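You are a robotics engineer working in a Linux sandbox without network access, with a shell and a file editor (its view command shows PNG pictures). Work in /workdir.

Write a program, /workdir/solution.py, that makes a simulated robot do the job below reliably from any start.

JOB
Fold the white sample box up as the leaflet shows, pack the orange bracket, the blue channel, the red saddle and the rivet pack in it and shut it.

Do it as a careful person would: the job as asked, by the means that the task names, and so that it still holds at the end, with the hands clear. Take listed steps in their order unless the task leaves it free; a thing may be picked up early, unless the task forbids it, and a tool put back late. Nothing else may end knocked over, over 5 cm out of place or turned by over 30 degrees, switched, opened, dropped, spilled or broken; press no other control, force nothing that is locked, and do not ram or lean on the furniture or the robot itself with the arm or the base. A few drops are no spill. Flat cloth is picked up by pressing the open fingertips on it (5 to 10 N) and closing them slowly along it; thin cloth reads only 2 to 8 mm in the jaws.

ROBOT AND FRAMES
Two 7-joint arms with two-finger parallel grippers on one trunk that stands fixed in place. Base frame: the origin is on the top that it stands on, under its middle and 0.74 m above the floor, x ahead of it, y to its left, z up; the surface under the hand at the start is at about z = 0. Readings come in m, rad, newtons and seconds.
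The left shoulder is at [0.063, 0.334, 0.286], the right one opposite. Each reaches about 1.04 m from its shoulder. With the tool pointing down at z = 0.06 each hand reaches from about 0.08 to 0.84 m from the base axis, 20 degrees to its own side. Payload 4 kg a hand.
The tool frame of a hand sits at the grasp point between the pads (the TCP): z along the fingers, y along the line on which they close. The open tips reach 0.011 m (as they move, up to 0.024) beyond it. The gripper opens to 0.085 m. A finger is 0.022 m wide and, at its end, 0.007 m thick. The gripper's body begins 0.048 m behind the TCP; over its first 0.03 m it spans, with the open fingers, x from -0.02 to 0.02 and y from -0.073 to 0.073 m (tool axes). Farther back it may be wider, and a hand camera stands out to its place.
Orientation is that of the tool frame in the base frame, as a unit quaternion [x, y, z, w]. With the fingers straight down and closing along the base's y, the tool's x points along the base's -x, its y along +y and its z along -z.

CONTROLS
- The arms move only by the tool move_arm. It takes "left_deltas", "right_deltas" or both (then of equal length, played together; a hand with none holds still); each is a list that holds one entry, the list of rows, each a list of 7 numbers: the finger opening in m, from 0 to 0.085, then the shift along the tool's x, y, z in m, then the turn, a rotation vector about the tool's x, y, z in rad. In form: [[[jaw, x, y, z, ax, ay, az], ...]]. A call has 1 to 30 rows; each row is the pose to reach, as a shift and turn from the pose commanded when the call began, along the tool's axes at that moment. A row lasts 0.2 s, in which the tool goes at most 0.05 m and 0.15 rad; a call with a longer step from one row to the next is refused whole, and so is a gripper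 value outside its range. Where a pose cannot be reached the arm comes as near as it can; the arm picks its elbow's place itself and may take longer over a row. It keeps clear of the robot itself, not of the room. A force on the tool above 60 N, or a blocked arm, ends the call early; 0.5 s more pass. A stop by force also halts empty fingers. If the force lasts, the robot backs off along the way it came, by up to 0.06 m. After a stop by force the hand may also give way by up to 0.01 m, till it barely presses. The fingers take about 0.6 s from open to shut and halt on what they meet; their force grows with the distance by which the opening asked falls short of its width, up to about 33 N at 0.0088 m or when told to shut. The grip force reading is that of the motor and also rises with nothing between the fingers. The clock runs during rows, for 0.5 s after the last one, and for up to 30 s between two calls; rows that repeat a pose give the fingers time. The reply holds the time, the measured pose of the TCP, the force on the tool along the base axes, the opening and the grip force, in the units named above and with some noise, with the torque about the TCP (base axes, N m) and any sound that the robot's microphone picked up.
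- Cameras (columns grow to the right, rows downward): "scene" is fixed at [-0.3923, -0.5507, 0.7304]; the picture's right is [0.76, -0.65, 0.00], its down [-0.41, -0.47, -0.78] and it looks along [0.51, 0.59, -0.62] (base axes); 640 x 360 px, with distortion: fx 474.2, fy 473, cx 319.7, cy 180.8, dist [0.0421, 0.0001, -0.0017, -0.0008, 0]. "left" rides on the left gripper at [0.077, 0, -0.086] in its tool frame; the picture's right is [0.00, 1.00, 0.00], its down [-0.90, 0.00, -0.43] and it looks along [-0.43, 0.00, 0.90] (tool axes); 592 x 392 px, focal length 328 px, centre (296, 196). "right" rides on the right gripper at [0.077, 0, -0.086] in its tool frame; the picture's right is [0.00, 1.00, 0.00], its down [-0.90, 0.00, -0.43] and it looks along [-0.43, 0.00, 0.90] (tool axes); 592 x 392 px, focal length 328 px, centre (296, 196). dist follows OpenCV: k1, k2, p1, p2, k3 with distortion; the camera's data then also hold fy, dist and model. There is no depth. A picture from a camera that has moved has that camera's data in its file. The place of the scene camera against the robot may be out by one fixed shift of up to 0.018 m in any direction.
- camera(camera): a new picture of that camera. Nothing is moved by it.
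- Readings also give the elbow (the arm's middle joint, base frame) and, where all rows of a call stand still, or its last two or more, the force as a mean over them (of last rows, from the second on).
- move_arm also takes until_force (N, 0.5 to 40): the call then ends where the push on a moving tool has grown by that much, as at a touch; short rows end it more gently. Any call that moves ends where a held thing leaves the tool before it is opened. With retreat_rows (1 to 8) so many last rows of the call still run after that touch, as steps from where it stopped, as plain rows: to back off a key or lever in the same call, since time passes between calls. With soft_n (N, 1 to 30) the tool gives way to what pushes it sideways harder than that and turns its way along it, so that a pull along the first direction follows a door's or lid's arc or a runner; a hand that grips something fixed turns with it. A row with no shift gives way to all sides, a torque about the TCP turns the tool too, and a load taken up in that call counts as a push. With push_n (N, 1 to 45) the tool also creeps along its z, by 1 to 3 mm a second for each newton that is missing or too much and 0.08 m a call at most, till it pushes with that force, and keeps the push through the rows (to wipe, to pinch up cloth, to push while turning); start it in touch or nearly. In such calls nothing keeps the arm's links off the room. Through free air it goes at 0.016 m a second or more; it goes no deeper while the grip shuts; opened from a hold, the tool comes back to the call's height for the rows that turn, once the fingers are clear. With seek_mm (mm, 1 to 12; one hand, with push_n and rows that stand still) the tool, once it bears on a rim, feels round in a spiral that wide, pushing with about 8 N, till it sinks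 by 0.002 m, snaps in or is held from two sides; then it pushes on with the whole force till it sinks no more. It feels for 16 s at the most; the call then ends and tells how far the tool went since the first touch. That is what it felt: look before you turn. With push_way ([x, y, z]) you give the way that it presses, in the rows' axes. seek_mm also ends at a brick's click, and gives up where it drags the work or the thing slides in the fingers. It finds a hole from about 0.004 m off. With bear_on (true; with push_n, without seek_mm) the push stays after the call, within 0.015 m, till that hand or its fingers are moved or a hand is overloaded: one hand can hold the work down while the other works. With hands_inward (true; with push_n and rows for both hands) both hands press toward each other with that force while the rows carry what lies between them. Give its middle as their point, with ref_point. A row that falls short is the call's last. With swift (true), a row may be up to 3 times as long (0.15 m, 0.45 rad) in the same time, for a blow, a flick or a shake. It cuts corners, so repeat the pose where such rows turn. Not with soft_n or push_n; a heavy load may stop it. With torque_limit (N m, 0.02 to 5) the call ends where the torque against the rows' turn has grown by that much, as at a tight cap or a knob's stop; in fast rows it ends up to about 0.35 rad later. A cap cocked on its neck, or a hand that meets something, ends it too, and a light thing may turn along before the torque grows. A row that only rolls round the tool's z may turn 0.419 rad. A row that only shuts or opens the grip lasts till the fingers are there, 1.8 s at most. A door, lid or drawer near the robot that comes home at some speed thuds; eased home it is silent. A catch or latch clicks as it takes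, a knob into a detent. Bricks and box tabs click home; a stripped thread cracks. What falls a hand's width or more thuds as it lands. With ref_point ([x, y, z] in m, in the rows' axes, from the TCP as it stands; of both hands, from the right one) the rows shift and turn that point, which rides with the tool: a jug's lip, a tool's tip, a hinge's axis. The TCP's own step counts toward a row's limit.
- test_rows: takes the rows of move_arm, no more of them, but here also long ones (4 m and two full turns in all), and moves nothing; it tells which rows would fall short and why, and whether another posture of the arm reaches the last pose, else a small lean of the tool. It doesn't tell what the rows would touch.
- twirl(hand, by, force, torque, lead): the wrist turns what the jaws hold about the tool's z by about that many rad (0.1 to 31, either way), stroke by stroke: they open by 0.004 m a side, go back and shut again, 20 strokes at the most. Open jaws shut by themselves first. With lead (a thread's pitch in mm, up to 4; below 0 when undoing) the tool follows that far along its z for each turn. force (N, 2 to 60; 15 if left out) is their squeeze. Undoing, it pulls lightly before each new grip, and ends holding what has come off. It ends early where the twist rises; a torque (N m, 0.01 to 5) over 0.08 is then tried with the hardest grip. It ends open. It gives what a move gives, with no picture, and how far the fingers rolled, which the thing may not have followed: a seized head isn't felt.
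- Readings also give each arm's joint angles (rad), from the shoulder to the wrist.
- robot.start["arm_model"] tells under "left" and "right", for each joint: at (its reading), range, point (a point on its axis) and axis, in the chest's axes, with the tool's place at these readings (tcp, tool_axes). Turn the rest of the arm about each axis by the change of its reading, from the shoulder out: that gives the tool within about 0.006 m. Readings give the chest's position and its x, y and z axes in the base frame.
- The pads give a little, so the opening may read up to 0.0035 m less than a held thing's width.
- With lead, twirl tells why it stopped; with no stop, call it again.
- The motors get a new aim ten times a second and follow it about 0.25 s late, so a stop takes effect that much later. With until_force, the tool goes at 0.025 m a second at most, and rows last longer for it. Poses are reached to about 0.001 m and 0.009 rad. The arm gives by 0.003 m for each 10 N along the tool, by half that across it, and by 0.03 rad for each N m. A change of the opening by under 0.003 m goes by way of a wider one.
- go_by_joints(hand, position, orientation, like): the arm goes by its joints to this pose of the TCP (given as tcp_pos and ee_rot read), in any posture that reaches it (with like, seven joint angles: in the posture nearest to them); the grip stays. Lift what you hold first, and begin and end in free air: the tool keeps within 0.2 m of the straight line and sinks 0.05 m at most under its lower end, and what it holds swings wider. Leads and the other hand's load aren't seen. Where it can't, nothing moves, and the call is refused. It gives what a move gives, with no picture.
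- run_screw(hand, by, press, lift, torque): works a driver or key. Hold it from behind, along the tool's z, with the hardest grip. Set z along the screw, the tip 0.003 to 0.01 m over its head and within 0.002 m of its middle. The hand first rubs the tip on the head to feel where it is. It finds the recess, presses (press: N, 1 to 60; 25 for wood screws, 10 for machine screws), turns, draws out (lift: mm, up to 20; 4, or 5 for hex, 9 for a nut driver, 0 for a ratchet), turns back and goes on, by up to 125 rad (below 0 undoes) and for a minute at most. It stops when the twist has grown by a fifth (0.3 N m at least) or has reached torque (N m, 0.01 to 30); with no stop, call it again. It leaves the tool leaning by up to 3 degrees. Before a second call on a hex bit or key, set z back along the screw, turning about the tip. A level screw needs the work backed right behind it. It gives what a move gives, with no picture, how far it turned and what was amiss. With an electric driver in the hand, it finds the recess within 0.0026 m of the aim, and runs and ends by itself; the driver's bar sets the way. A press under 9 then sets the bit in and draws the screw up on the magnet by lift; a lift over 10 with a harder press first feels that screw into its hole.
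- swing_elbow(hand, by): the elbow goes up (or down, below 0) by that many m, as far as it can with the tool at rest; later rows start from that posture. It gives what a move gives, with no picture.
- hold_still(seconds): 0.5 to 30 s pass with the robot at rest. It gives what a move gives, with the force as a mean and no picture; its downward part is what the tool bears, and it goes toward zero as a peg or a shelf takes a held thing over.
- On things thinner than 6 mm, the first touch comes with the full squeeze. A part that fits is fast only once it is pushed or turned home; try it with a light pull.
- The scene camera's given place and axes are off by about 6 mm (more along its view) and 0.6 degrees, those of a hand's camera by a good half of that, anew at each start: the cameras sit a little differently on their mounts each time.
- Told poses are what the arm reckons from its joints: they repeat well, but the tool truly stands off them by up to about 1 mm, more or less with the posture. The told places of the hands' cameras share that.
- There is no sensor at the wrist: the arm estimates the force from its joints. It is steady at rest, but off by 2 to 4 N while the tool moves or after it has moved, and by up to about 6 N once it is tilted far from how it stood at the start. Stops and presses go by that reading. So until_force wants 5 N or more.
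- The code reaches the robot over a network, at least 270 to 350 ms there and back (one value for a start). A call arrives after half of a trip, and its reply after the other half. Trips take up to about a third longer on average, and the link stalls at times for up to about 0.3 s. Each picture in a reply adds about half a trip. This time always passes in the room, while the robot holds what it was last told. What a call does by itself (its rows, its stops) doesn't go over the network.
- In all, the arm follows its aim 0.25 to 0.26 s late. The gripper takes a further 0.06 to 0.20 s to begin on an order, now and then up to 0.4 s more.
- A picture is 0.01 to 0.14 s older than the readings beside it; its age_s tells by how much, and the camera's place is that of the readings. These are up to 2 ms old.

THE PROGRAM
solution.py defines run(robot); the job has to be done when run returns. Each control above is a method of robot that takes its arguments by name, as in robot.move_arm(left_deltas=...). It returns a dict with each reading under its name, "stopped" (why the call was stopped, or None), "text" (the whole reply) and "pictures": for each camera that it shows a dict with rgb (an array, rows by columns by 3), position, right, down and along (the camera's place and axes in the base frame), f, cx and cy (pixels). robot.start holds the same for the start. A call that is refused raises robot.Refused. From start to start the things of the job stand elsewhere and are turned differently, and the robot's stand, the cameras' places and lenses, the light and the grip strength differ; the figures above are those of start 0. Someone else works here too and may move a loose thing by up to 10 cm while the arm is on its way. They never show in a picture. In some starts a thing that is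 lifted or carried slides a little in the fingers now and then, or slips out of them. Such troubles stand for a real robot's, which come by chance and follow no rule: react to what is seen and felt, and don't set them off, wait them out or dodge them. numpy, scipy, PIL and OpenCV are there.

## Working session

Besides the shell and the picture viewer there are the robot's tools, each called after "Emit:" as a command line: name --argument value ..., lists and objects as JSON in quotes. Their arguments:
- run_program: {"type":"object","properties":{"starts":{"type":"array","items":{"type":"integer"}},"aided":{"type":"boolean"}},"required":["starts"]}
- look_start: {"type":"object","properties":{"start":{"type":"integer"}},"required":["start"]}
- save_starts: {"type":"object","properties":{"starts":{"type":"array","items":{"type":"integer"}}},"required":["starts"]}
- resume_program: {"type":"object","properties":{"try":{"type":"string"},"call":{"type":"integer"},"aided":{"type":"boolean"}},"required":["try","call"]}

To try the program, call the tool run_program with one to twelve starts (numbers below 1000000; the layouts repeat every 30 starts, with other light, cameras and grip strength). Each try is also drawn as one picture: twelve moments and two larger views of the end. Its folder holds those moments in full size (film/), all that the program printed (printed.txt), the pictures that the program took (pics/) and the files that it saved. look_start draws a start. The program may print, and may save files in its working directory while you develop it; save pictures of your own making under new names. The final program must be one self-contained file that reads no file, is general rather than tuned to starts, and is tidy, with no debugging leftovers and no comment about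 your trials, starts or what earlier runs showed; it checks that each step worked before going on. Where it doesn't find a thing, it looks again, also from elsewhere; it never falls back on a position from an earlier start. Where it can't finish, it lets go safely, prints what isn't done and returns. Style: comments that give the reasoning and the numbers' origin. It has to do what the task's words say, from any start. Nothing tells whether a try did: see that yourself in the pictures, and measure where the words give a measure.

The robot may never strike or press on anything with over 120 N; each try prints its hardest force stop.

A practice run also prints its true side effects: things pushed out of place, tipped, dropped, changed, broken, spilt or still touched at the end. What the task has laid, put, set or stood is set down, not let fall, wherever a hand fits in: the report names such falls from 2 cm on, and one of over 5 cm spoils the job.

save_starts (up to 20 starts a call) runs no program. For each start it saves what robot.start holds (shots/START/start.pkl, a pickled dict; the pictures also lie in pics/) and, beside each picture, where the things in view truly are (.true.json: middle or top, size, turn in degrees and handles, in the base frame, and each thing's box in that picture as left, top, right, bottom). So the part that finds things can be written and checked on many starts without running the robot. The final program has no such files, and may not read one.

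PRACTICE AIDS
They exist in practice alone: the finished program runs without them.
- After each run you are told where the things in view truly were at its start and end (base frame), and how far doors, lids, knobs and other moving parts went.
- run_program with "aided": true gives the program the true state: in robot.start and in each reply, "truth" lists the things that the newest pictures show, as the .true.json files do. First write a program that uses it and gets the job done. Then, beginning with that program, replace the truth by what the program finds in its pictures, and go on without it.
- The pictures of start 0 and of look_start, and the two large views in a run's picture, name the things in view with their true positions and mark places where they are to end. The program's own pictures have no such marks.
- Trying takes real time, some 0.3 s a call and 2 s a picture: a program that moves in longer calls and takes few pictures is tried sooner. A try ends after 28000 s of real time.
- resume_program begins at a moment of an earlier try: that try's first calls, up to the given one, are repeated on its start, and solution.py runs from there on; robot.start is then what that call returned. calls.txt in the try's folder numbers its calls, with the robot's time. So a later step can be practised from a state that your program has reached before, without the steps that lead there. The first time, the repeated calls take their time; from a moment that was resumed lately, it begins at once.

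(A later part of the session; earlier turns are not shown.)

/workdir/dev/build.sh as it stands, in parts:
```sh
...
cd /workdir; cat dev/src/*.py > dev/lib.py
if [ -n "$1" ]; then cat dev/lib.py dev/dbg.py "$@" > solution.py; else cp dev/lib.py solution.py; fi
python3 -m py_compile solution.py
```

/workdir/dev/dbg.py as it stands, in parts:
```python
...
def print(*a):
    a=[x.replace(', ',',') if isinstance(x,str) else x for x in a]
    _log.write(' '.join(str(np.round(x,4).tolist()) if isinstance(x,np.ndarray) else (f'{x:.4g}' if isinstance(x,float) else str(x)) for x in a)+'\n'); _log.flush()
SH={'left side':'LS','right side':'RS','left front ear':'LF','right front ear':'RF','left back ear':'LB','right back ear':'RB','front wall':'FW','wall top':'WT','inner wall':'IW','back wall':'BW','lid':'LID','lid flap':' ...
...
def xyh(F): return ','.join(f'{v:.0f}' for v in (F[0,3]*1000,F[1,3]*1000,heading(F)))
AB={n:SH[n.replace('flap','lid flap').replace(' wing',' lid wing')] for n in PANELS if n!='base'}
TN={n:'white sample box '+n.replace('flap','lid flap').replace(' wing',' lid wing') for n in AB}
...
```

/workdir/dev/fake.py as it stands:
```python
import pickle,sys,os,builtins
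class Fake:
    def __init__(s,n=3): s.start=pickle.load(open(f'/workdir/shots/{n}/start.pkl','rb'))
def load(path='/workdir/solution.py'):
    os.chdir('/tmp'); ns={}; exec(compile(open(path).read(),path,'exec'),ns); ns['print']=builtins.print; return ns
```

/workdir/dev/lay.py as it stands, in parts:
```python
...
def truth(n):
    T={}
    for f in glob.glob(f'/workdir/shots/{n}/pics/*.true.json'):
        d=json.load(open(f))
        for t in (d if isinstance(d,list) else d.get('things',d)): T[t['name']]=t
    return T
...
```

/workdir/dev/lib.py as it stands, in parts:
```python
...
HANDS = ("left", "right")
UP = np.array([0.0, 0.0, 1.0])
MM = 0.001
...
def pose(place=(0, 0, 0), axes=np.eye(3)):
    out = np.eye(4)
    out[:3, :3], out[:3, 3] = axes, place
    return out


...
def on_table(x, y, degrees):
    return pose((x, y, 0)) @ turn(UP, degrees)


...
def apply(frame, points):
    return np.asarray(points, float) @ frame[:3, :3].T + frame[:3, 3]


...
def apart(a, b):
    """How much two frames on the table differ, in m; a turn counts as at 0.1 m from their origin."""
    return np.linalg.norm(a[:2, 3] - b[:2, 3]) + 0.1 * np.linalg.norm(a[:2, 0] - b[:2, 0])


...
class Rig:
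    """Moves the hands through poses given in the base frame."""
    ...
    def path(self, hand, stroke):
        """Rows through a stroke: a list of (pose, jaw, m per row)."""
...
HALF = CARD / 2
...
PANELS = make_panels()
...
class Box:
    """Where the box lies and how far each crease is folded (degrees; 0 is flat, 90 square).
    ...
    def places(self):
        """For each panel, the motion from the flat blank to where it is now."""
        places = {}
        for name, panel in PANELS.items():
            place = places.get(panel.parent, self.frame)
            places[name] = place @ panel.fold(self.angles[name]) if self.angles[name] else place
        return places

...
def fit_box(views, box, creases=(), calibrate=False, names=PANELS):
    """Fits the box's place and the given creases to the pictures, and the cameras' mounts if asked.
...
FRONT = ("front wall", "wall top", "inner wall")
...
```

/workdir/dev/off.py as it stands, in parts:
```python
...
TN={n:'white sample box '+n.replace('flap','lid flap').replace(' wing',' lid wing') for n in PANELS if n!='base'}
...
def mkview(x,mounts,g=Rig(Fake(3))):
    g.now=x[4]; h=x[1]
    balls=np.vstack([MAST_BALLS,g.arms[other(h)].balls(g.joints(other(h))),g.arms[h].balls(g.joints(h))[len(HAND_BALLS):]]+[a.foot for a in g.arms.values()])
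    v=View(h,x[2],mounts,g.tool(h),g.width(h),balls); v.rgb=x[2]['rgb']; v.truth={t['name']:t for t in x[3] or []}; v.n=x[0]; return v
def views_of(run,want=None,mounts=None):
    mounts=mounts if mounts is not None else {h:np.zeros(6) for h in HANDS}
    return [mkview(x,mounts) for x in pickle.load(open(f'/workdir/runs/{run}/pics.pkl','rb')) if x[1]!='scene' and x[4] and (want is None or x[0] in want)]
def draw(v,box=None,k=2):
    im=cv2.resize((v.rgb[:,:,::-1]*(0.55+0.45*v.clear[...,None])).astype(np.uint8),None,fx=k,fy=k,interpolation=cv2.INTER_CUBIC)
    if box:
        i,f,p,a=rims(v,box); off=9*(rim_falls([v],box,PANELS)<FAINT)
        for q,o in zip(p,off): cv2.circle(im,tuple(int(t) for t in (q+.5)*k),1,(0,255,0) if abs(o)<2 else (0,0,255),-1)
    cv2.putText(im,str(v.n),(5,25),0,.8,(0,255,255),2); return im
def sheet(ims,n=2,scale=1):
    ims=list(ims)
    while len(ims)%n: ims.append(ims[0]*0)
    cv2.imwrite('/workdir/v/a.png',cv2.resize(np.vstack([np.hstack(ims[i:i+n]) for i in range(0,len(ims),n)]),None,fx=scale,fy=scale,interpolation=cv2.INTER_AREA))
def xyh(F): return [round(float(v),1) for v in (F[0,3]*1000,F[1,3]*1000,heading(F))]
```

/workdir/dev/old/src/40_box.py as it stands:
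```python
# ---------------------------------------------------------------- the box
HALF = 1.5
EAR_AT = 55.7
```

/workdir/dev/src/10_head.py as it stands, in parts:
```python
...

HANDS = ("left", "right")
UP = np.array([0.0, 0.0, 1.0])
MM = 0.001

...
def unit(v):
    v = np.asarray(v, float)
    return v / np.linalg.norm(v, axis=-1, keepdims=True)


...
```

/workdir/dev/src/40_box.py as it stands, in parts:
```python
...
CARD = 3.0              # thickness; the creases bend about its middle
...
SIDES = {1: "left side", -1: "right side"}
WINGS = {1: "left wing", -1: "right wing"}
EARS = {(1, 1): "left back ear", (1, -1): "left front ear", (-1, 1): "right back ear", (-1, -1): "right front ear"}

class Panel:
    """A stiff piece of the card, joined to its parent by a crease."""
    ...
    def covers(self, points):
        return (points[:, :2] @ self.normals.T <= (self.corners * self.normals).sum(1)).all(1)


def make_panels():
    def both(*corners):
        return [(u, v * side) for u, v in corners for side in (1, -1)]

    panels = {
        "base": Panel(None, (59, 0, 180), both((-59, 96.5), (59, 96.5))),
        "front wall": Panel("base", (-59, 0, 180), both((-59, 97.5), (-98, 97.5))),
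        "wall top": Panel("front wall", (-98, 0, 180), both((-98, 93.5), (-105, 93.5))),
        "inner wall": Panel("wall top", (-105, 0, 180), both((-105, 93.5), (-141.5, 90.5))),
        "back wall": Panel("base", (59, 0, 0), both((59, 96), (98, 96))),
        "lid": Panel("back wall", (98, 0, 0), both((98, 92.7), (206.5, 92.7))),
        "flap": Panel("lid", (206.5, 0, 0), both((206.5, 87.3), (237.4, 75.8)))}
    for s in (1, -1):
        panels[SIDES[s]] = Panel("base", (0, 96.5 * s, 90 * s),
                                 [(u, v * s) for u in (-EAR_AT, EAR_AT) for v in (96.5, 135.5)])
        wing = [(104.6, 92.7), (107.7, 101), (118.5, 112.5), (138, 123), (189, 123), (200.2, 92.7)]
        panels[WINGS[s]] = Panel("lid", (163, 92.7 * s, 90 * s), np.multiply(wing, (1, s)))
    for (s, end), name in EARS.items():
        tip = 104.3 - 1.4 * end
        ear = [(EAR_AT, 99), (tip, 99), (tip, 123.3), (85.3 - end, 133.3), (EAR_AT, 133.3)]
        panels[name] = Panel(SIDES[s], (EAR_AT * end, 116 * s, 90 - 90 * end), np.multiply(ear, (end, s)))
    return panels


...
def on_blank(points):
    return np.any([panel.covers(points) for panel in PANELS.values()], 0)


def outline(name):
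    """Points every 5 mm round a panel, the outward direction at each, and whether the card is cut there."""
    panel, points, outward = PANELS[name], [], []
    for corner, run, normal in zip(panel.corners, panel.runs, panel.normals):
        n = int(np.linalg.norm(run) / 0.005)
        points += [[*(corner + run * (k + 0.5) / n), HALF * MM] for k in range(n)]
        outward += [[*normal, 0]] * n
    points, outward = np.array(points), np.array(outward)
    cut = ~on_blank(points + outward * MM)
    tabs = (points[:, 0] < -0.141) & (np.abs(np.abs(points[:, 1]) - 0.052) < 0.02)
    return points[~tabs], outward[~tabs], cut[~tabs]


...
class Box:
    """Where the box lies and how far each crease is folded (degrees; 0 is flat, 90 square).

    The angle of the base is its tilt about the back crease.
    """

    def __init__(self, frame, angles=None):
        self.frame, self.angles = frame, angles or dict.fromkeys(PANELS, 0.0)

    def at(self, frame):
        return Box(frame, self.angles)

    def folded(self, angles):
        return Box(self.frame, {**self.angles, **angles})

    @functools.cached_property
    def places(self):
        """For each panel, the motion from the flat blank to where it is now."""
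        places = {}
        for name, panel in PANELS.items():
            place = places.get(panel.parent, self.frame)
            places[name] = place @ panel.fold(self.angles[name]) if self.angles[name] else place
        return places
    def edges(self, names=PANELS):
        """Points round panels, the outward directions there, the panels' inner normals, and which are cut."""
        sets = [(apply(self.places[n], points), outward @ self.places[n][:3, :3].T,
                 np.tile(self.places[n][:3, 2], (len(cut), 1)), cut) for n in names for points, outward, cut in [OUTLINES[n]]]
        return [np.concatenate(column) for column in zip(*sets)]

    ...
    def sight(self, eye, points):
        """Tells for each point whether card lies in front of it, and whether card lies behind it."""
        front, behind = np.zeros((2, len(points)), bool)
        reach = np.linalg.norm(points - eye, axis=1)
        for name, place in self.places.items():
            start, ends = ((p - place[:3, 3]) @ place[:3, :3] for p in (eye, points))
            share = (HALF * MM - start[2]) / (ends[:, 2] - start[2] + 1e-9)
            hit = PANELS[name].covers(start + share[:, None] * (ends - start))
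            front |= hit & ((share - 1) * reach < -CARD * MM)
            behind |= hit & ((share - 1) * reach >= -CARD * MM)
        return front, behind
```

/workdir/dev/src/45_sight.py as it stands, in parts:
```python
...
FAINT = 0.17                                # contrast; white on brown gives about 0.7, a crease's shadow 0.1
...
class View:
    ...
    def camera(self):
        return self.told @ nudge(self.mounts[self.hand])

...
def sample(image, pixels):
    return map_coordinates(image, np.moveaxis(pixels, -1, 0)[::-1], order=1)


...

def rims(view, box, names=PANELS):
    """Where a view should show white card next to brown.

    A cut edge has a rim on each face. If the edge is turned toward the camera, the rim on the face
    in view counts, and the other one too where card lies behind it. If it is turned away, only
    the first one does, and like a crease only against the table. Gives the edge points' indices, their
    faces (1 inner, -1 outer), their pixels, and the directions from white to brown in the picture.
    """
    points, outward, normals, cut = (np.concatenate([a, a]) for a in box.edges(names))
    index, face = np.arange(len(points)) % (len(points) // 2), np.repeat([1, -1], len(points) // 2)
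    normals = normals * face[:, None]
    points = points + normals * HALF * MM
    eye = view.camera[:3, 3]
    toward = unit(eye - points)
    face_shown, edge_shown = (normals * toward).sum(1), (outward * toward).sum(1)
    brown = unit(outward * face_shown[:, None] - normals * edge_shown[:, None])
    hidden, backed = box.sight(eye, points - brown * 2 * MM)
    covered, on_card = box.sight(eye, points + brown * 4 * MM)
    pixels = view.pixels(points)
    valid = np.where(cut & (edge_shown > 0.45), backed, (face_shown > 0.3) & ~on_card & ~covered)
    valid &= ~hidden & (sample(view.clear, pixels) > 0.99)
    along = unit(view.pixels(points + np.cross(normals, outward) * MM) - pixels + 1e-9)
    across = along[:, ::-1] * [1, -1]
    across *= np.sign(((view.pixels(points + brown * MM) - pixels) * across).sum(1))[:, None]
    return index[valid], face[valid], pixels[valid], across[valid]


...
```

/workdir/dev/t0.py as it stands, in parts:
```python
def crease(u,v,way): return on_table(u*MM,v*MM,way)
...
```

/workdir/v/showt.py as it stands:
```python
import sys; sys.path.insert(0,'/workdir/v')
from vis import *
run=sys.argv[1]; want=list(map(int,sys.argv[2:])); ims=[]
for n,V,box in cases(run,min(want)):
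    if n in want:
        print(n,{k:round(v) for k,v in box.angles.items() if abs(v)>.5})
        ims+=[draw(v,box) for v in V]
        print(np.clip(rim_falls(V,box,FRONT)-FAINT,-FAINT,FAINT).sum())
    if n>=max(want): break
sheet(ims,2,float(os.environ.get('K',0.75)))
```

```bash
cd /workdir && cat > v/cal4.py <<'E'
import sys; sys.path.insert(0,'/workdir/dev')
from off import *
for run in sys.argv[1:]:
    S,G=pickle.load(open(f'/workdir/runs/{run}/states.pkl','rb')); n=min(S); s=S[n]; print(run,n)
    M={h:np.zeros(6) for h in HANDS}; V=views_of(run,range(n+1),M)[-12:]; box=Box(s['frame'],s['angles'])
    P={x[0]:x for x in pickle.load(open(f'/workdir/runs/{run}/pics.pkl','rb'))}
    for h in HANDS:
        b,share=fit_box([v for v in V if v.hand==h],box,calibrate=True); b,share=fit_box([v for v in V if v.hand==h],b,calibrate=True); print(h,xyh(b.frame),round(share,3),(M[h]*1000).round(1))
        for v in V:
            if v.hand==h:
                r=P[v.n][4]; T=pose(r[h+'_tcp_pos'],Rotation.from_quat(r[h+'_ee_rot']).as_matrix()); rel=np.linalg.inv(T)@v.told
                bb,sh=fit_box([v],b); print('  ',v.n,xyh(bb.frame),round(sh,2),v.truth.get('white sample box',{}).get('centre'),(rel[:3,3]*1000).round(1),(Rotation.from_matrix(rel[:3,:3]).as_rotvec()*1000).round(0),np.round(r[h+'_joint angles'],1))
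E
python3 v/cal4.py 062_start13 062_start15
```

```text
062_start13 27
left [125.8, 161.4, -10.2] 0.952 [-1.  -4.1  6.4 -5.2  1.7 -5. ]
   4 [132.4, 165.6, -12.4] 0.72 [0.126, 0.162, 0.002] [ 76.4   1.2 -86.8] [-348. -353. 1542.] [-1.2  0.2 -2.2  1.5  0.6  1.5 -1. ]
   8 [126.2, 162.0, -10.0] 0.95 [0.126, 0.162, 0.002] [ 76.4   0.4 -86.7] [-349. -350. 1543.] [ 2.4  0.3  2.2  1.5 -0.2  1.8 -0.3]
   11 [126.5, 160.9, -10.3] 0.96 [0.126, 0.162, 0.002] [ 76.1   0.1 -86.5] [-349. -350. 1544.] [-0.1  0.3 -1.3  2.4  0.5  0.7 -2.5]
   14 [125.3, 162.0, -10.5] 0.96 [0.126, 0.162, 0.002] [ 76.6   0.9 -86.4] [-348. -350. 1544.] [ 0.7  0.2 -0.   2.4 -0.2  0.7  0.1]
   16 [125.8, 161.7, -10.3] 0.93 [0.126, 0.162, 0.002] [ 77.8   0.3 -86.6] [-348. -349. 1543.] [-1.   0.3 -2.2  2.2  0.2  1.1  0.6]
   18 [124.4, 161.4, -10.2] 0.97 [0.126, 0.162, 0.002] [ 77.4  -0.6 -86.5] [-348. -349. 1542.] [-0.2  0.3 -1.4  2.4  0.5  0.7  1.5]
right [125.9, 163.8, -10.1] 0.978 [-2.9  2.   2.1 -3.2  4.6 -1.4]
   5 [126.6, 163.6, -10.1] 0.97 [0.126, 0.162, 0.002] [ 76.8  -0.3 -86.9] [-348. -349. 1545.] [-1.2  0.2 -2.2  1.5  0.6  1.5 -1. ]
   9 [126.0, 163.8, -10.2] 0.96 [0.126, 0.162, 0.002] [ 76.6  -0.6 -87. ] [-349. -350. 1544.] [ 2.5  0.3  2.2  1.5 -0.2  1.8 -0.3]
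   21 [125.7, 163.9, -10.1] 0.98 [0.126, 0.162, 0.002] [ 75.9   0.1 -87. ] [-348. -351. 1541.] [ 1.4  0.6  0.   1.5 -0.   1.  -2.2]
   23 [125.4, 164.0, -10.1] 0.97 [0.126, 0.162, 0.002] [ 77.   -0.7 -86.9] [-348. -349. 1545.] [ 1.3  0.6 -0.   1.7  0.   0.9 -0.7]
   25 [126.1, 163.8, -10.0] 0.99 [0.126, 0.162, 0.002] [ 77.1  -0.  -87. ] [-349. -348. 1542.] [ 1.3  0.5 -0.1  1.4  0.   1.2  0.6]
   27 [125.9, 163.8, -10.1] 0.98 [0.126, 0.162, 0.002] [ 76.9   0.6 -86.8] [-348. -347. 1545.] [ 1.3  0.6 -0.1  1.6  0.   1.   1.6]
062_start15 30
left [102.1, -169.6, -112.9] 0.981 [ 3.4 -1.4  4.4  4.5 -2.6  8.7]
   4 [102.1, -169.6, -112.9] 0.0 [0.101, -0.171, 0.002] [ 77.5  -0.8 -86.4] [-348. -348. 1542.] [-1.2  0.2 -2.2  1.5  0.6  1.5 -1. ]
   8 [102.3, -169.2, -113.0] 0.99 [0.101, -0.171, 0.002] [ 77.7  -0.8 -86.3] [-350. -348. 1541.] [-1.1  0.2 -2.   1.5  0.2  1.7 -0.9]
   13 [102.0, -169.7, -112.9] 0.97 [0.101, -0.171, 0.002] [ 77.6  -0.2 -86.8] [-349. -348. 1542.] [ 1.5  0.5 -0.   1.7 -0.   0.7 -2.4]
   15 [102.4, -170.0, -113.1] 0.97 [0.101, -0.171, 0.002] [ 76.9  -1.5 -86.9] [-350. -349. 1540.] [ 1.5  0.5 -0.   1.8 -0.   0.6 -0.8]
   18 [102.1, -169.6, -112.9] 0.99 [0.101, -0.171, 0.002] [ 75.7  -0.3 -87.3] [-347. -348. 1541.] [ 1.5  0.4 -0.   1.6  0.   0.9  0.4]
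   20 [102.2, -169.7, -113.0] 0.95 [0.101, -0.171, 0.002] [ 76.1   0.7 -87. ] [-347. -349. 1542.] [ 1.4  0.5 -0.1  1.8  0.   0.7  1.5]
right [102.6, -170.8, -113.2] 0.937 [-4.6  3.6 -0.3  0.4  2.7  8.2]
   5 [102.6, -170.8, -113.2] 0.0 [0.101, -0.171, 0.002] [ 78.6   0.3 -86.1] [-349. -348. 1543.] [-1.2  0.2 -2.2  1.5  0.6  1.5 -1. ]
   9 [103.1, -170.3, -113.1] 0.87 [0.101, -0.171, 0.002] [ 78.4   0.3 -86.7] [-347. -349. 1542.] [ 2.4  0.3  2.2  1.5 -0.2  1.8 -0.3]
   23 [102.5, -170.9, -113.1] 0.97 [0.101, -0.171, 0.002] [ 78.7   0.  -86.2] [-348. -348. 1541.] [ 2.6  0.2  1.3  2.5 -0.2  0.8 -2. ]
   25 [102.5, -171.0, -113.1] 0.97 [0.101, -0.171, 0.002] [ 77.7   1.  -86.3] [-350. -348. 1542.] [ 1.4  0.2 -0.   2.4  0.   0.8 -0.8]
   27 [102.5, -171.0, -113.2] 0.96 [0.101, -0.171, 0.002] [ 77.5   0.4 -86.6] [-350. -350. 1542.] [-0.6  0.6 -2.5  2.4  0.3  1.3 -0.1]
   30 [102.4, -170.4, -113.0] 0.9 [0.101, -0.171, 0.002] [ 77.5  -0.9 -86.3] [-349. -349. 1540.] [ 1.8  0.3  1.   2.4 -0.3  0.9  2.4]
```

```bash
cd /workdir
cat > v/bench.py <<'E'
# collects see_box cases: (run, n, step, pics, mounts, prior frame, prior true angles, true angles, truth)
import sys,re; sys.path.insert(0,'/workdir/dev')
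from off import *
def collect(run):
    S,G=pickle.load(open(f'/workdir/runs/{run}/states.pkl','rb')); P=pickle.load(open(f'/workdir/runs/{run}/pics.pkl','rb'))
    A=dict.fromkeys(PANELS,0.); out=[]; prev=dict(A)
    for a,b in zip(P,P[1:]):
        if not(a[1]=='left' and b[1]=='right' and b[0]==a[0]+1) or a[0]<=min(S): continue
        T={t['name']:t for x in (a,b) for t in x[3]}
        for k in TN:
            if TN[k] in T: A[k]=T[TN[k]]['now']
        if 'white sample box' in T: A['base']=float(T['white sample box'].get('tilt') or 0)
        if a[4]['left_tcp_pos'][2]>0.4: continue
        s=S[max(k for k in S if k<a[0])]; nxt=S.get(b[0]) or S.get(min([k for k in S if k>b[0]],default=0)) or s
        out.append(dict(run=run,n=b[0],pics=(a,b),mounts=s['mounts'],frame=s['frame'] if apart(s['frame'],nxt['frame'])<0.015 else nxt['frame'],before=dict(prev),angles=dict(A),T=T)); prev=dict(A)
    return out
def calib(run):
    S,G=pickle.load(open(f'/workdir/runs/{run}/states.pkl','rb')); n=min(S); s=S[n]
    M={h:np.zeros(len(Rig(Fake(3)).mounts['left'])) for h in HANDS}; V=views_of(run,range(n+1),M)[-12:]
    b,share=fit_box(V,Box(s['frame']@on_table(.003,.003,1)),calibrate=True); return M,share
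def err(box,T):
    A=[];Q=[]
    for n in ('back wall','front wall','left side','right side'):
        if TN[n] in T and 'pivot' in T[TN[n]]: A.append(apply(box.places['base'],PANELS[n].crease[:3,3]+UP*HALF*MM)); Q.append(T[TN[n]]['pivot'])
    return np.linalg.norm((np.array(A)-Q)[:,:2].mean(0))*1000 if len(A)>1 else np.nan
if __name__=='__main__':
    for run in sys.argv[1:]:
        for c in collect(run):
            d={k:(round(c['before'][k]),round(v)) for k,v in c['angles'].items() if abs(v-c['before'][k])>3}
            if d: print(run,c['n'],d)
E
python3 v/bench.py 062_start3 062_start12 | cut -c1-200; K=0.7 python3 v/showt.py 062_start3 294 468
```

```text
062_start3 73 {'left side': (0, 84), 'left back ear': (0, -20), 'left front ear': (0, -20)}
062_start3 87 {'right side': (0, 83), 'right back ear': (0, -18), 'right front ear': (0, -18)}
062_start3 100 {'left back ear': (-20, 89)}
062_start3 113 {'left front ear': (-20, 85)}
062_start3 126 {'right back ear': (-18, 85)}
062_start3 140 {'right front ear': (-18, 88)}
062_start3 170 {'front wall': (0, 46)}
062_start3 182 {'front wall': (46, 49)}
062_start3 204 {'front wall': (49, 38)}
062_start3 218 {'wall top': (0, 4), 'inner wall': (0, 39)}
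062_start3 241 {'front wall': (38, 89), 'wall top': (4, 87), 'inner wall': (39, 92), 'left side': (83, 89), 'right side': (82, 89), 'left front ear': (85, 90)}
062_start3 280 {'base': (0, 45)}
062_start3 294 {'back wall': (0, 45), 'left wing': (0, 84)}
062_start3 307 {'left wing': (84, 89)}
062_start3 321 {'right wing': (0, 83)}
062_start3 335 {'flap': (0, 39)}
062_start3 343 {'base': (45, 0)}
062_start3 480 {'back wall': (43, 91), 'lid': (0, 46), 'flap': (39, -8)}
062_start3 484 {'left back ear': (90, 94)}
062_start3 492 {'back wall': (91, 66), 'lid': (46, 29), 'right wing': (83, 79), 'left back ear': (94, 89)}
062_start3 504 {'back wall': (66, 38), 'lid': (29, 24), 'flap': (-5, 6)}
062_start12 79 {'left side': (0, 83), 'left back ear': (0, -17), 'left front ear': (0, -17)}
062_start12 93 {'right side': (0, 83), 'right back ear': (0, -16), 'right front ear': (0, -16)}
062_start12 106 {'left back ear': (-17, 89)}
062_start12 119 {'left front ear': (-17, 85)}
062_start12 144 {'right back ear': (-16, 90)}
062_start12 158 {'right front ear': (-16, 88)}
062_start12 173 {'front wall': (1, 46)}
062_start12 187 {'front wall': (46, 40), 'wall top': (1, 6), 'inner wall': (1, 35)}
062_start12 237 {'front wall': (40, 32)}
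062_start12 262 {'front wall': (32, 89), 'wall top': (5, 86), 'inner wall': (33, 92), 'left side': (83, 89), 'right side': (83, 89), 'left front ear': (84, 90)}
294 {'front wall': 89, 'wall top': 86, 'inner wall': 93, 'back wall': 45, 'left side': 89, 'left wing': 84, 'right side': 89, 'left back ear': 88, 'left front ear': 90, 'right back ear': 85, 'right front ear': 90}
-12.022383
468 {'front wall': 89, 'wall top': 86, 'inner wall': 93, 'back wall': 43, 'flap': 39, 'left side': 89, 'left wing': 89, 'right side': 89, 'right wing': 83, 'left back ear': 88, 'left front ear': 90, 'right back ear': 85, 'right front ear': 90}
8.435622
```

```bash
cd /workdir && cp -r dev/src dev/src_062 && python3 - <<'E'
import re
p='dev/src/40_box.py'; s=open(p).read()
s=s.replace('''        wing = [(104.6''','''        panels[TABS[s]] = Panel("inner wall", (-141.5, 52 * s, 180),
                                [(u, v * s) for u, v in ((-141.5, 35), (-145, 36), (-145, 68), (-141.5, 69))])
        wing = [(104.6''')
s=s.replace('''EARS = {''','''TABS = {1: "left tab", -1: "right tab"}
EARS = {''')
s=s.replace('''    cut = ~on_blank(points + outward * MM)
    tabs = (points[:, 0] < -0.141) & (np.abs(np.abs(points[:, 1]) - 0.052) < 0.02)
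    return points[~tabs], outward[~tabs], cut[~tabs]
''','''    return points, outward, ~on_blank(points + outward * MM)
''')
s=s.replace('''    The angle of the base is its tilt about the back crease.
    """

    def __init__(self, frame, angles=None):
        self.frame, self.angles = frame, angles or dict.fromkeys(PANELS, 0.0)

    def at(self, frame):
        return Box(frame, self.angles)

    def folded(self, angles):
        return Box(self.frame, {**self.angles, **angles})
''','''    The angle of the base is its tilt about the back crease. Each arm misjudges its own place by
    about 1 mm, so the left one finds the box shifted by split and the right one by the opposite.
    """

    def __init__(self, frame, angles=None, split=np.zeros(3)):
        self.frame, self.angles, self.split = frame, angles or dict.fromkeys(PANELS, 0.0), split

    def at(self, frame):
        return Box(frame, self.angles, self.split)

    def folded(self, angles):
        return Box(self.frame, {**self.angles, **angles}, self.split)

    def frame_for(self, hand):
        return pose(SIDE[hand] * self.split) @ self.frame
''')
open(p,'w').write(s)
p='dev/src/10_head.py'; s=open(p).read()
s=s.replace('''HANDS = ("left", "right")
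''','''HANDS = ("left", "right")
SIDE = {"left": 1, "right": -1}
''')
open(p,'w').write(s)
p='dev/src/45_sight.py'; s=open(p).read()
a=s.index('def rims(')
s=s[:a]+'''Rims = collections.namedtuple("Rims", "index face pixels across length")


def rims(view, box, names=PANELS):
    """Where a view should show white card next to brown.

    A cut edge has a rim on each face. If the edge is turned toward the camera, the rim on the face
    in view counts, and the other one too where card lies behind it. If it is turned away, only
    the first one does, and like a crease only against the table. Gives the edge points' indices,
    their faces (1 inner, -1 outer) and, in the picture, their places, the directions from white
    to brown and the lengths of edge that they stand for.
    """
    box = box.at(box.frame_for(view.hand))
    points, outward, normals, cut = (np.concatenate([a, a]) for a in box.edges(names))
    index, face = np.arange(len(points)) % (len(points) // 2), np.repeat([1, -1], len(points) // 2)
    normals = normals * face[:, None]
    points = points + normals * HALF * MM
    eye = view.camera[:3, 3]
    toward = unit(eye - points)
    face_shown, edge_shown = (normals * toward).sum(1), (outward * toward).sum(1)
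    brown = unit(outward * face_shown[:, None] - normals * edge_shown[:, None])
    hidden, backed = box.sight(eye, points - brown * 2 * MM)
    covered, on_card = box.sight(eye, points + brown * 4 * MM)
    pixels = view.pixels(points)
    valid = np.where(cut & (edge_shown > 0.45), backed, (face_shown > 0.3) & ~on_card & ~covered)
    valid &= ~hidden & (sample(view.clear, pixels) > 0.99)
    along = view.pixels(points + np.cross(normals, outward) * 5 * MM) - pixels + 1e-9
    across = unit(along)[:, ::-1] * [1, -1]
    across *= np.sign(((view.pixels(points + brown * MM) - pixels) * across).sum(1))[:, None]
    return Rims(*(a[valid] for a in (index, face, pixels, across, np.linalg.norm(along, axis=1))))


def contrast(view, rim, offsets):
    """The fall from white to brown at offsets across rims, averaged a little along them."""
    across = rim.across[:, None]
    places = rim.pixels[:, None] + offsets[:, None] * across
    places = places + np.array([-2, 0, 2])[:, None, None, None] * (across[..., ::-1] * [1, -1])
    clear = (sample(view.clear, places - across) * sample(view.clear, places + across)).min(0) > 0.99
    return (sample(view.white, places - across) - sample(view.white, places + across)).mean(0) * clear


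def match_rims(view, box, reach, names):
    """Like rims, but moved to the edges that the picture shows within reach of them."""
    rim, offsets = rims(view, box, names), np.arange(-reach, reach + 0.1, 0.25)
    falls = contrast(view, rim, offsets)
    off = offsets[(falls * (1 - 0.3 * np.abs(offsets) / reach)).argmax(1)]
    return Rims(*(a[falls.max(1) > FAINT] for a in rim._replace(pixels=rim.pixels + off[:, None] * rim.across)))


def rim_falls(views, box, names=PANELS):
    """The contrast at each rim that the views should show, and its length in pixels."""
    return np.hstack([(contrast(view, rim, np.linspace(-1.5, 1.5, 4)).max(1), rim.length)
                      for view in views for rim in [rims(view, box, names)]])


def fit_box(views, box, creases=(), calibrate=False, names=PANELS):
    """Fits the box's place and the given creases to the pictures, and the cameras' mounts if asked.

    Gives the box and the share of its rims that the pictures show where they should be.
    """
    def build(x):
        if calibrate:
            views[0].mounts.update(zip(HANDS, x[-12:].reshape(2, 6) * MM))
        return Box(box.frame @ on_table(x[0] * MM, x[1] * MM, x[2]), box.angles, MM * np.append(x[3:5], 0)).folded(
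            {name: box.angles[name] + change for name, change in zip(creases, x[5:])})

    def misses(x):
        trial = build(x)
        points, _, normals, _ = trial.edges(names)
        off = np.concatenate([
            ((view.pixels(points[i] + normals[i] * face[:, None] * HALF * MM + SIDE[view.hand] * trial.split)
              - pixels) * across).sum(1) for view, (i, face, pixels, across, _) in zip(views, matches)])
        # A miss counts as no more than a third of the reach, so that a wrongly matched rim does not pull.
        return np.concatenate([off / np.hypot(1, 3 * off / reach), x / spread])

    # What the pictures leave open stays as it was: mm and degrees, then mm and mrad of the mounts.
    spread = np.array([20, 20, 10, 0.3, 0.3] + [4] * len(creases) + [8, 8, 8, 15, 15, 15] * 2 * calibrate)
    x = np.zeros(len(spread))
    for reach in (10, 5, 3):
        matches = [match_rims(view, build(x), reach, names) for view in views]
        x = least_squares(misses, x, max_nfev=12).x
    falls, _ = rim_falls(views, build(x), names)
    return build(x), (falls > FAINT).sum() / max(len(falls), 40)


def support(views, box, names=PANELS):
    """How well the pictures bear a box out: by the rims of the named panels, and by what its card covers.

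    A pixel of rim counts 1, or -1 where it is missing; ten pixels of table under the card also count -1.
    """
    falls, lengths = rim_falls(views, box, names)
    total = np.clip(falls / FAINT - 1, -1, 1) @ lengths
    for view in views:
        covered = np.zeros(view.clear.shape, np.uint8)
        for name, place in box.places.items():
            cv2.fillConvexPoly(covered, np.int32(view.pixels(apply(place, np.insert(PANELS[name].corners, 2, HALF * MM, 1)))), 1)
        total += (covered * view.clear * (0.03 - 0.13 * view.table)).sum()
    return total


'''
open(p,'w').write(s)
p='dev/off.py'; s=open(p).read()
s=s.replace("i,f,p,a=rims(v,box); off=9*(rim_falls([v],box,PANELS)<FAINT)","p=rims(v,box).pixels; off=9*(rim_falls([v],box,PANELS)[0]<FAINT)").replace("if n!='base'}","if n!='base' and 'tab' not in n}")
open(p,'w').write(s)
p='dev/dbg.py'; s=open(p).read()
s=s.replace("for n in PANELS if n!='base'}","for n in PANELS if n!='base' and 'tab' not in n}")
open(p,'w').write(s)
E
cat > v/b2.py <<'E'
import sys; sys.path.insert(0,'/workdir/v')
from bench import *
ims=[]
for a in sys.argv[1:]:
    run,ns=a.split(':'); M,sh=calib(run); print(run,round(sh,3),[(m*1000).round(1) for m in M.values()])
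    for c in collect(run):
        if str(c['n']) in ns.split(','):
            if c['angles']['base']>20: c['angles']['back wall']=c['angles']['base']
            V=[mkview(x,M) for x in c['pics']]; box,share=fit_box(V,Box(c['frame'],c['angles'])); print(c['n'],round(share,2),err(box,c['T']),box.split*1000); ims+=[draw(v,box)[:600] for v in V]
sheet(ims,2,float(os.environ.get('K',0.75)))
E
K=0.8 python3 v/b2.py 062_start3:294,268,468 062_start15:270
```

```text
062_start3 0.973 [array([ 2.8,  1.8, -1.9,  1.2,  4.3,  4.2]), array([-1.7, -0.3, -3.1, -5.8,  6.4,  3.5])]
294 0.8 0.5533230335347977 [ 0.37738293 -0.35897408  0.        ]
062_start15 0.942 [array([ 3.2, -1.3,  4.4,  5. , -2.2,  9.5]), array([-4.7,  3.5, -0.3, -0.4,  3.5,  5. ])]
270 0.83 1.1765388540565938 [-0.25776364 -0.04829515  0.        ]
```

View /workdir/v/a.png

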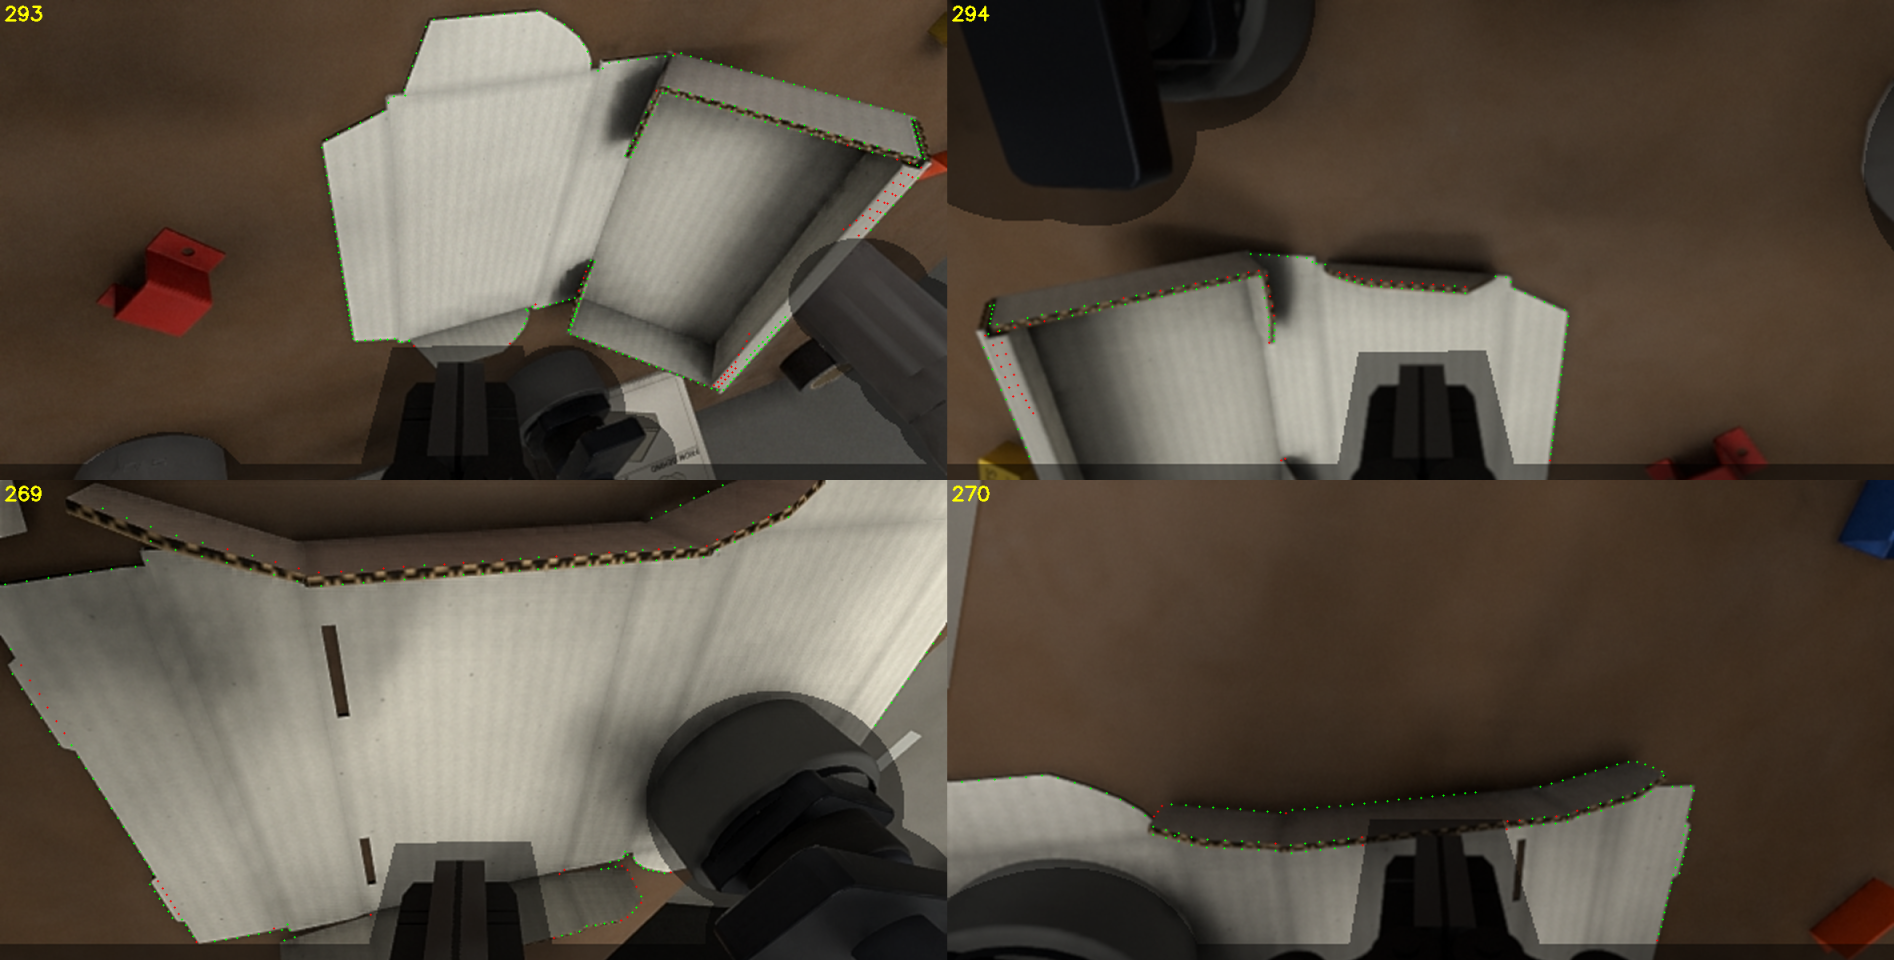

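```bash
cd /workdir && python3 - <<'E'
p='dev/src/40_box.py'; s=open(p).read()
s=s.replace("reach < -CARD * MM","reach < -HALF * MM").replace("reach >= -CARD * MM","reach >= -HALF * MM")
open(p,'w').write(s)
p='dev/src/45_sight.py'; s=open(p).read()
s=s.replace('"index face pixels across length")','''"index face pixels across length bright")


def bright(face, normal):
    """An outer face that is not turned up gets its light from the table, and may look just as brown."""
    return (face > 0) | (normal[..., 2] > 0.4)''')
s=s.replace("points + brown * 4 * MM)","points + brown * 3 * MM)")
s=s.replace("    return Rims(*(a[valid] for a in (index, face, pixels, across, np.linalg.norm(along, axis=1))))","    return Rims(*(a[valid] for a in (index, face, pixels, across, np.hypot(*along.T), bright(face, normals) | (face_shown < 0))))")
s=s.replace('''should show, and its length in pixels."""
    return np.hstack([(contrast(view, rim, np.linspace(-1.5, 1.5, 4)).max(1), rim.length)
                      for view in views for rim in [rims(view, box, names)]])''','''should show clearly, or do show, and its length in pixels."""
    falls, lengths, sure = np.hstack([(contrast(view, rim, np.linspace(-1.5, 1.5, 4)).max(1), rim.length, rim.bright)
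                                      for view in views for rim in [rims(view, box, names)]])
    return np.array([falls, lengths])[:, (sure > 0) | (falls > FAINT)]''')
s=s.replace("(i, face, pixels, across, _) in","(i, face, pixels, across, *_) in")
a=s.index("    for view in views:\n        covered")
s=s[:a]+'''    for view in views:
        shown = np.zeros((2, *view.clear.shape), np.uint8)      # shaded and bright faces
        for name, place in box.places.items():
            corners = apply(place, np.insert(PANELS[name].corners, 2, HALF * MM, 1))
            face = np.sign((view.told[:3, 3] - corners[0]) @ place[:3, 2])
            cv2.fillConvexPoly(shown[int(bright(face, face * place[:3, 2]))], np.int32(view.pixels(corners)), 1)
        total += np.sum(view.clear * np.where(view.table, -0.1 * (shown[1] > shown[0]), 0.03 * shown.max(0)))
    return total


'''
open(p,'w').write(s)
p='dev/off.py'; s=open(p).read()
s=s.replace("p=rims(v,box).pixels; off=9*(rim_falls([v],box,PANELS)[0]<FAINT)","r=rims(v,box); p=r.pixels; off=(contrast(v,r,np.linspace(-1.5,1.5,4)).max(1)<FAINT)*(1+r.bright)")
s=s.replace("(0,255,0) if abs(o)<2 else (0,0,255)","[(0,255,0),(255,100,0),(0,0,255)][o]")
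open(p,'w').write(s)
E
cat > v/b3.py <<'E'
import sys; sys.path.insert(0,'/workdir/v')
from bench import *
def foldings(c):
    d={k for k,v in c['angles'].items() if abs(v-c['before'][k])>3}; A=c['angles']
    if 'lid' in d: return [{"back wall": back, "lid": lid, "flap": flap} for back in range(36, 95, 6) for lid in range(0, 97, 6) for flap in ((90,) if lid > 80 else (46,))], ("back wall", "lid", "flap", *WINGS.values())
    if 'base' in d: return [{"base": tilt * up, "back wall": tilt} for up in (0, 1) for tilt in range(0, 66, 2)], PANELS
    if d&set(FRONT):
        if A['wall top']>80: return None
        return [dict(zip(FRONT, (wall, np.interp(inner, (0, 40, 64, 110), (0, 4, 27, 47)), inner))) for wall in range(0,95,3) for inner in range(0,120,5)],(*FRONT,*TABS.values())
    for name in (*SIDES.values(),*WINGS.values(),'flap'):
        if name in d:
            moving = [n for n in PANELS if name in (n, PANELS[n].parent)]
            return [{n: angle if n == name else -17 * (angle > 60) for n in moving} for angle in range(0, 112, 3)], moving
    for name in EARS.values():
        if name in d: return [{name: angle} for angle in range(-20, 120, 3)],[name]
if __name__=='__main__':
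  for run in sys.argv[1:]:
    M,sh=calib(run); E=[];SH=[]
    for c in collect(run):
        for A in (c['angles'],c['before']):
            if A['base']>20: A['back wall']=A['base']
        V=[mkview(x,M) for x in c['pics']]; f=foldings(c)
        box,share=fit_box(V,Box(c['frame'],c['angles'])); E.append(err(box,c['T'])); SH.append((round(share,2),c['n']))
        if f:
            t=time.time(); F,names=f; still=[n for n in PANELS if n not in names]; b=Box(c['frame'],c['before'])
            if still: b=fit_box(V,b,names=still)[0]
            b=max((b.folded(x) for x in F),key=lambda x:support(V,x,names)); b,s2=fit_box(V,b,[n for n in F[0] if n!='wall top'])
            bad=max(abs(b.angles[k]-c['angles'][k]) for k in F[0])>3.5
            if bad or len(F)>100: print('  ',c['n'],*[f"{k}={b.angles[k]:.0f}/{c['angles'][k]:.0f}" for k in F[0]],f's{s2:.2f}/{share:.2f} sup {support(V,b,names)-support(V,box,names):.0f} {time.time()-t:.1f}s')
    print(run,round(sh,2),'err',np.nanmean(E).round(2),np.nanmax(E).round(2),'shares',[(float(a),b) for a,b in sorted(SH)[:5]],np.mean([s[0] for s in SH]).round(2))
E
(python3 v/b3.py 062_start0 062_start3 060_start12 > /tmp/o1 &  python3 v/b3.py 062_start12 062_start13 062_start15 060_start3 >/tmp/o2; wait); cat /tmp/o1 /tmp/o2
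```

```text
   255 front wall=43/45 wall top=2/1 inner wall=5/1 s0.96/0.94 sup -46 7.3s
   269 front wall=47/45 wall top=2/5 inner wall=29/29 s0.93/0.94 sup -2 7.8s
062_start0 0.96 err 0.9 1.52 shares [(0.9, 261), (0.91, 226), (0.91, 301), (0.91, 327), (0.92, 90)] 0.95
   170 front wall=36/46 wall top=2/1 inner wall=16/1 s0.78/0.83 sup -210 7.5s
   182 front wall=45/49 wall top=0/1 inner wall=5/1 s0.80/0.83 sup -150 8.3s
   204 front wall=39/38 wall top=0/-0 inner wall=-2/0 s0.95/0.96 sup 27 7.7s
   218 front wall=14/38 wall top=18/4 inner wall=59/39 s0.78/0.81 sup -165 8.2s
   480 back wall=42/91 lid=18/46 flap=46/-8 s0.44/0.57 sup 1720 2.0s
   484 left back ear=68/94 s0.26/0.25 sup -44 0.7s
   492 back wall=64/66 lid=25/29 flap=46/-5 s0.60/0.84 sup -510 1.9s
   504 back wall=45/38 lid=14/24 flap=43/6 s0.82/0.84 sup -55 2.3s
062_start3 0.97 err 2.5 44.91 shares [(0.25, 484), (0.28, 487), (0.57, 480), (0.77, 393), (0.81, 174)] 0.87
   253 front wall=43/45 wall top=1/1 inner wall=6/1 s0.89/0.90 sup -28 6.9s
   265 front wall=-1/38 wall top=45/5 inner wall=108/38 s0.91/0.96 sup 168 7.0s
060_start12 0.98 err 0.53 1.12 shares [(0.9, 228), (0.9, 253), (0.91, 156), (0.93, 147), (0.93, 195)] 0.96
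   173 front wall=42/46 wall top=1/1 inner wall=9/1 s0.75/0.76 sup -61 7.6s
   187 front wall=41/40 wall top=4/6 inner wall=36/35 s0.75/0.76 sup 13 7.8s
   237 front wall=32/32 wall top=4/5 inner wall=35/33 s0.98/0.98 sup 35 8.0s
062_start12 0.98 err 0.83 1.58 shares [(0.76, 173), (0.76, 187), (0.8, 206), (0.8, 220), (0.81, 244)] 0.9
   166 right side=71/72 right back ear=-6/-5 right front ear=-12/-5 s0.91/0.92 sup -43 0.7s
062_start13 0.95 err 1.71 2.64 shares [(0.87, 71), (0.88, 66), (0.91, 183), (0.92, 153), (0.92, 166)] 0.94
062_start15 0.95 err 1.3 2.66 shares [(0.73, 98), (0.85, 94), (0.91, 270), (0.92, 89), (0.93, 232)] 0.95
   175 front wall=36/46 wall top=2/1 inner wall=21/1 s0.82/0.84 sup 63 8.7s
   189 front wall=40/39 wall top=4/3 inner wall=36/38 s0.79/0.79 sup -6 7.4s
060_start3 0.98 err 0.46 0.88 shares [(0.79, 189), (0.84, 175), (0.85, 181), (0.86, 194), (0.9, 69)] 0.93
```

```bash
cd /workdir && K=0.7 python3 v/b2.py 062_start3:170,218 060_start12:265 062_start15:98
```

```text
062_start3 0.974 [array([ 2.9,  1.9, -1.8,  1.3,  4.1,  3.9]), array([-1.6, -0.2, -3.1, -5.2,  6.2,  3.3])]
170 0.83 0.42674963109578307 [-0.35468852 -0.41699186  0.        ]
218 0.81 0.7216383241049688 [-0.29737115 -0.27894656  0.        ]
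060_start12 0.978 [array([-2.7, -4.8,  4.8,  1.8,  2.5,  0.5]), array([ 0.3,  0.3,  1.3, -2.6, -0.7,  5.3])]
265 0.96 0.4069998099585147 [-0.07691886 -0.3816951   0.        ]
062_start15 0.951 [array([ 3.2, -1.2,  4.4,  5.3, -2.2,  9.7]), array([-4.6,  3.5, -0.3, -0.2,  3.4,  5.1])]
98 0.73 2.660372291773056 [0.03820982 0.03580745 0.        ]
```

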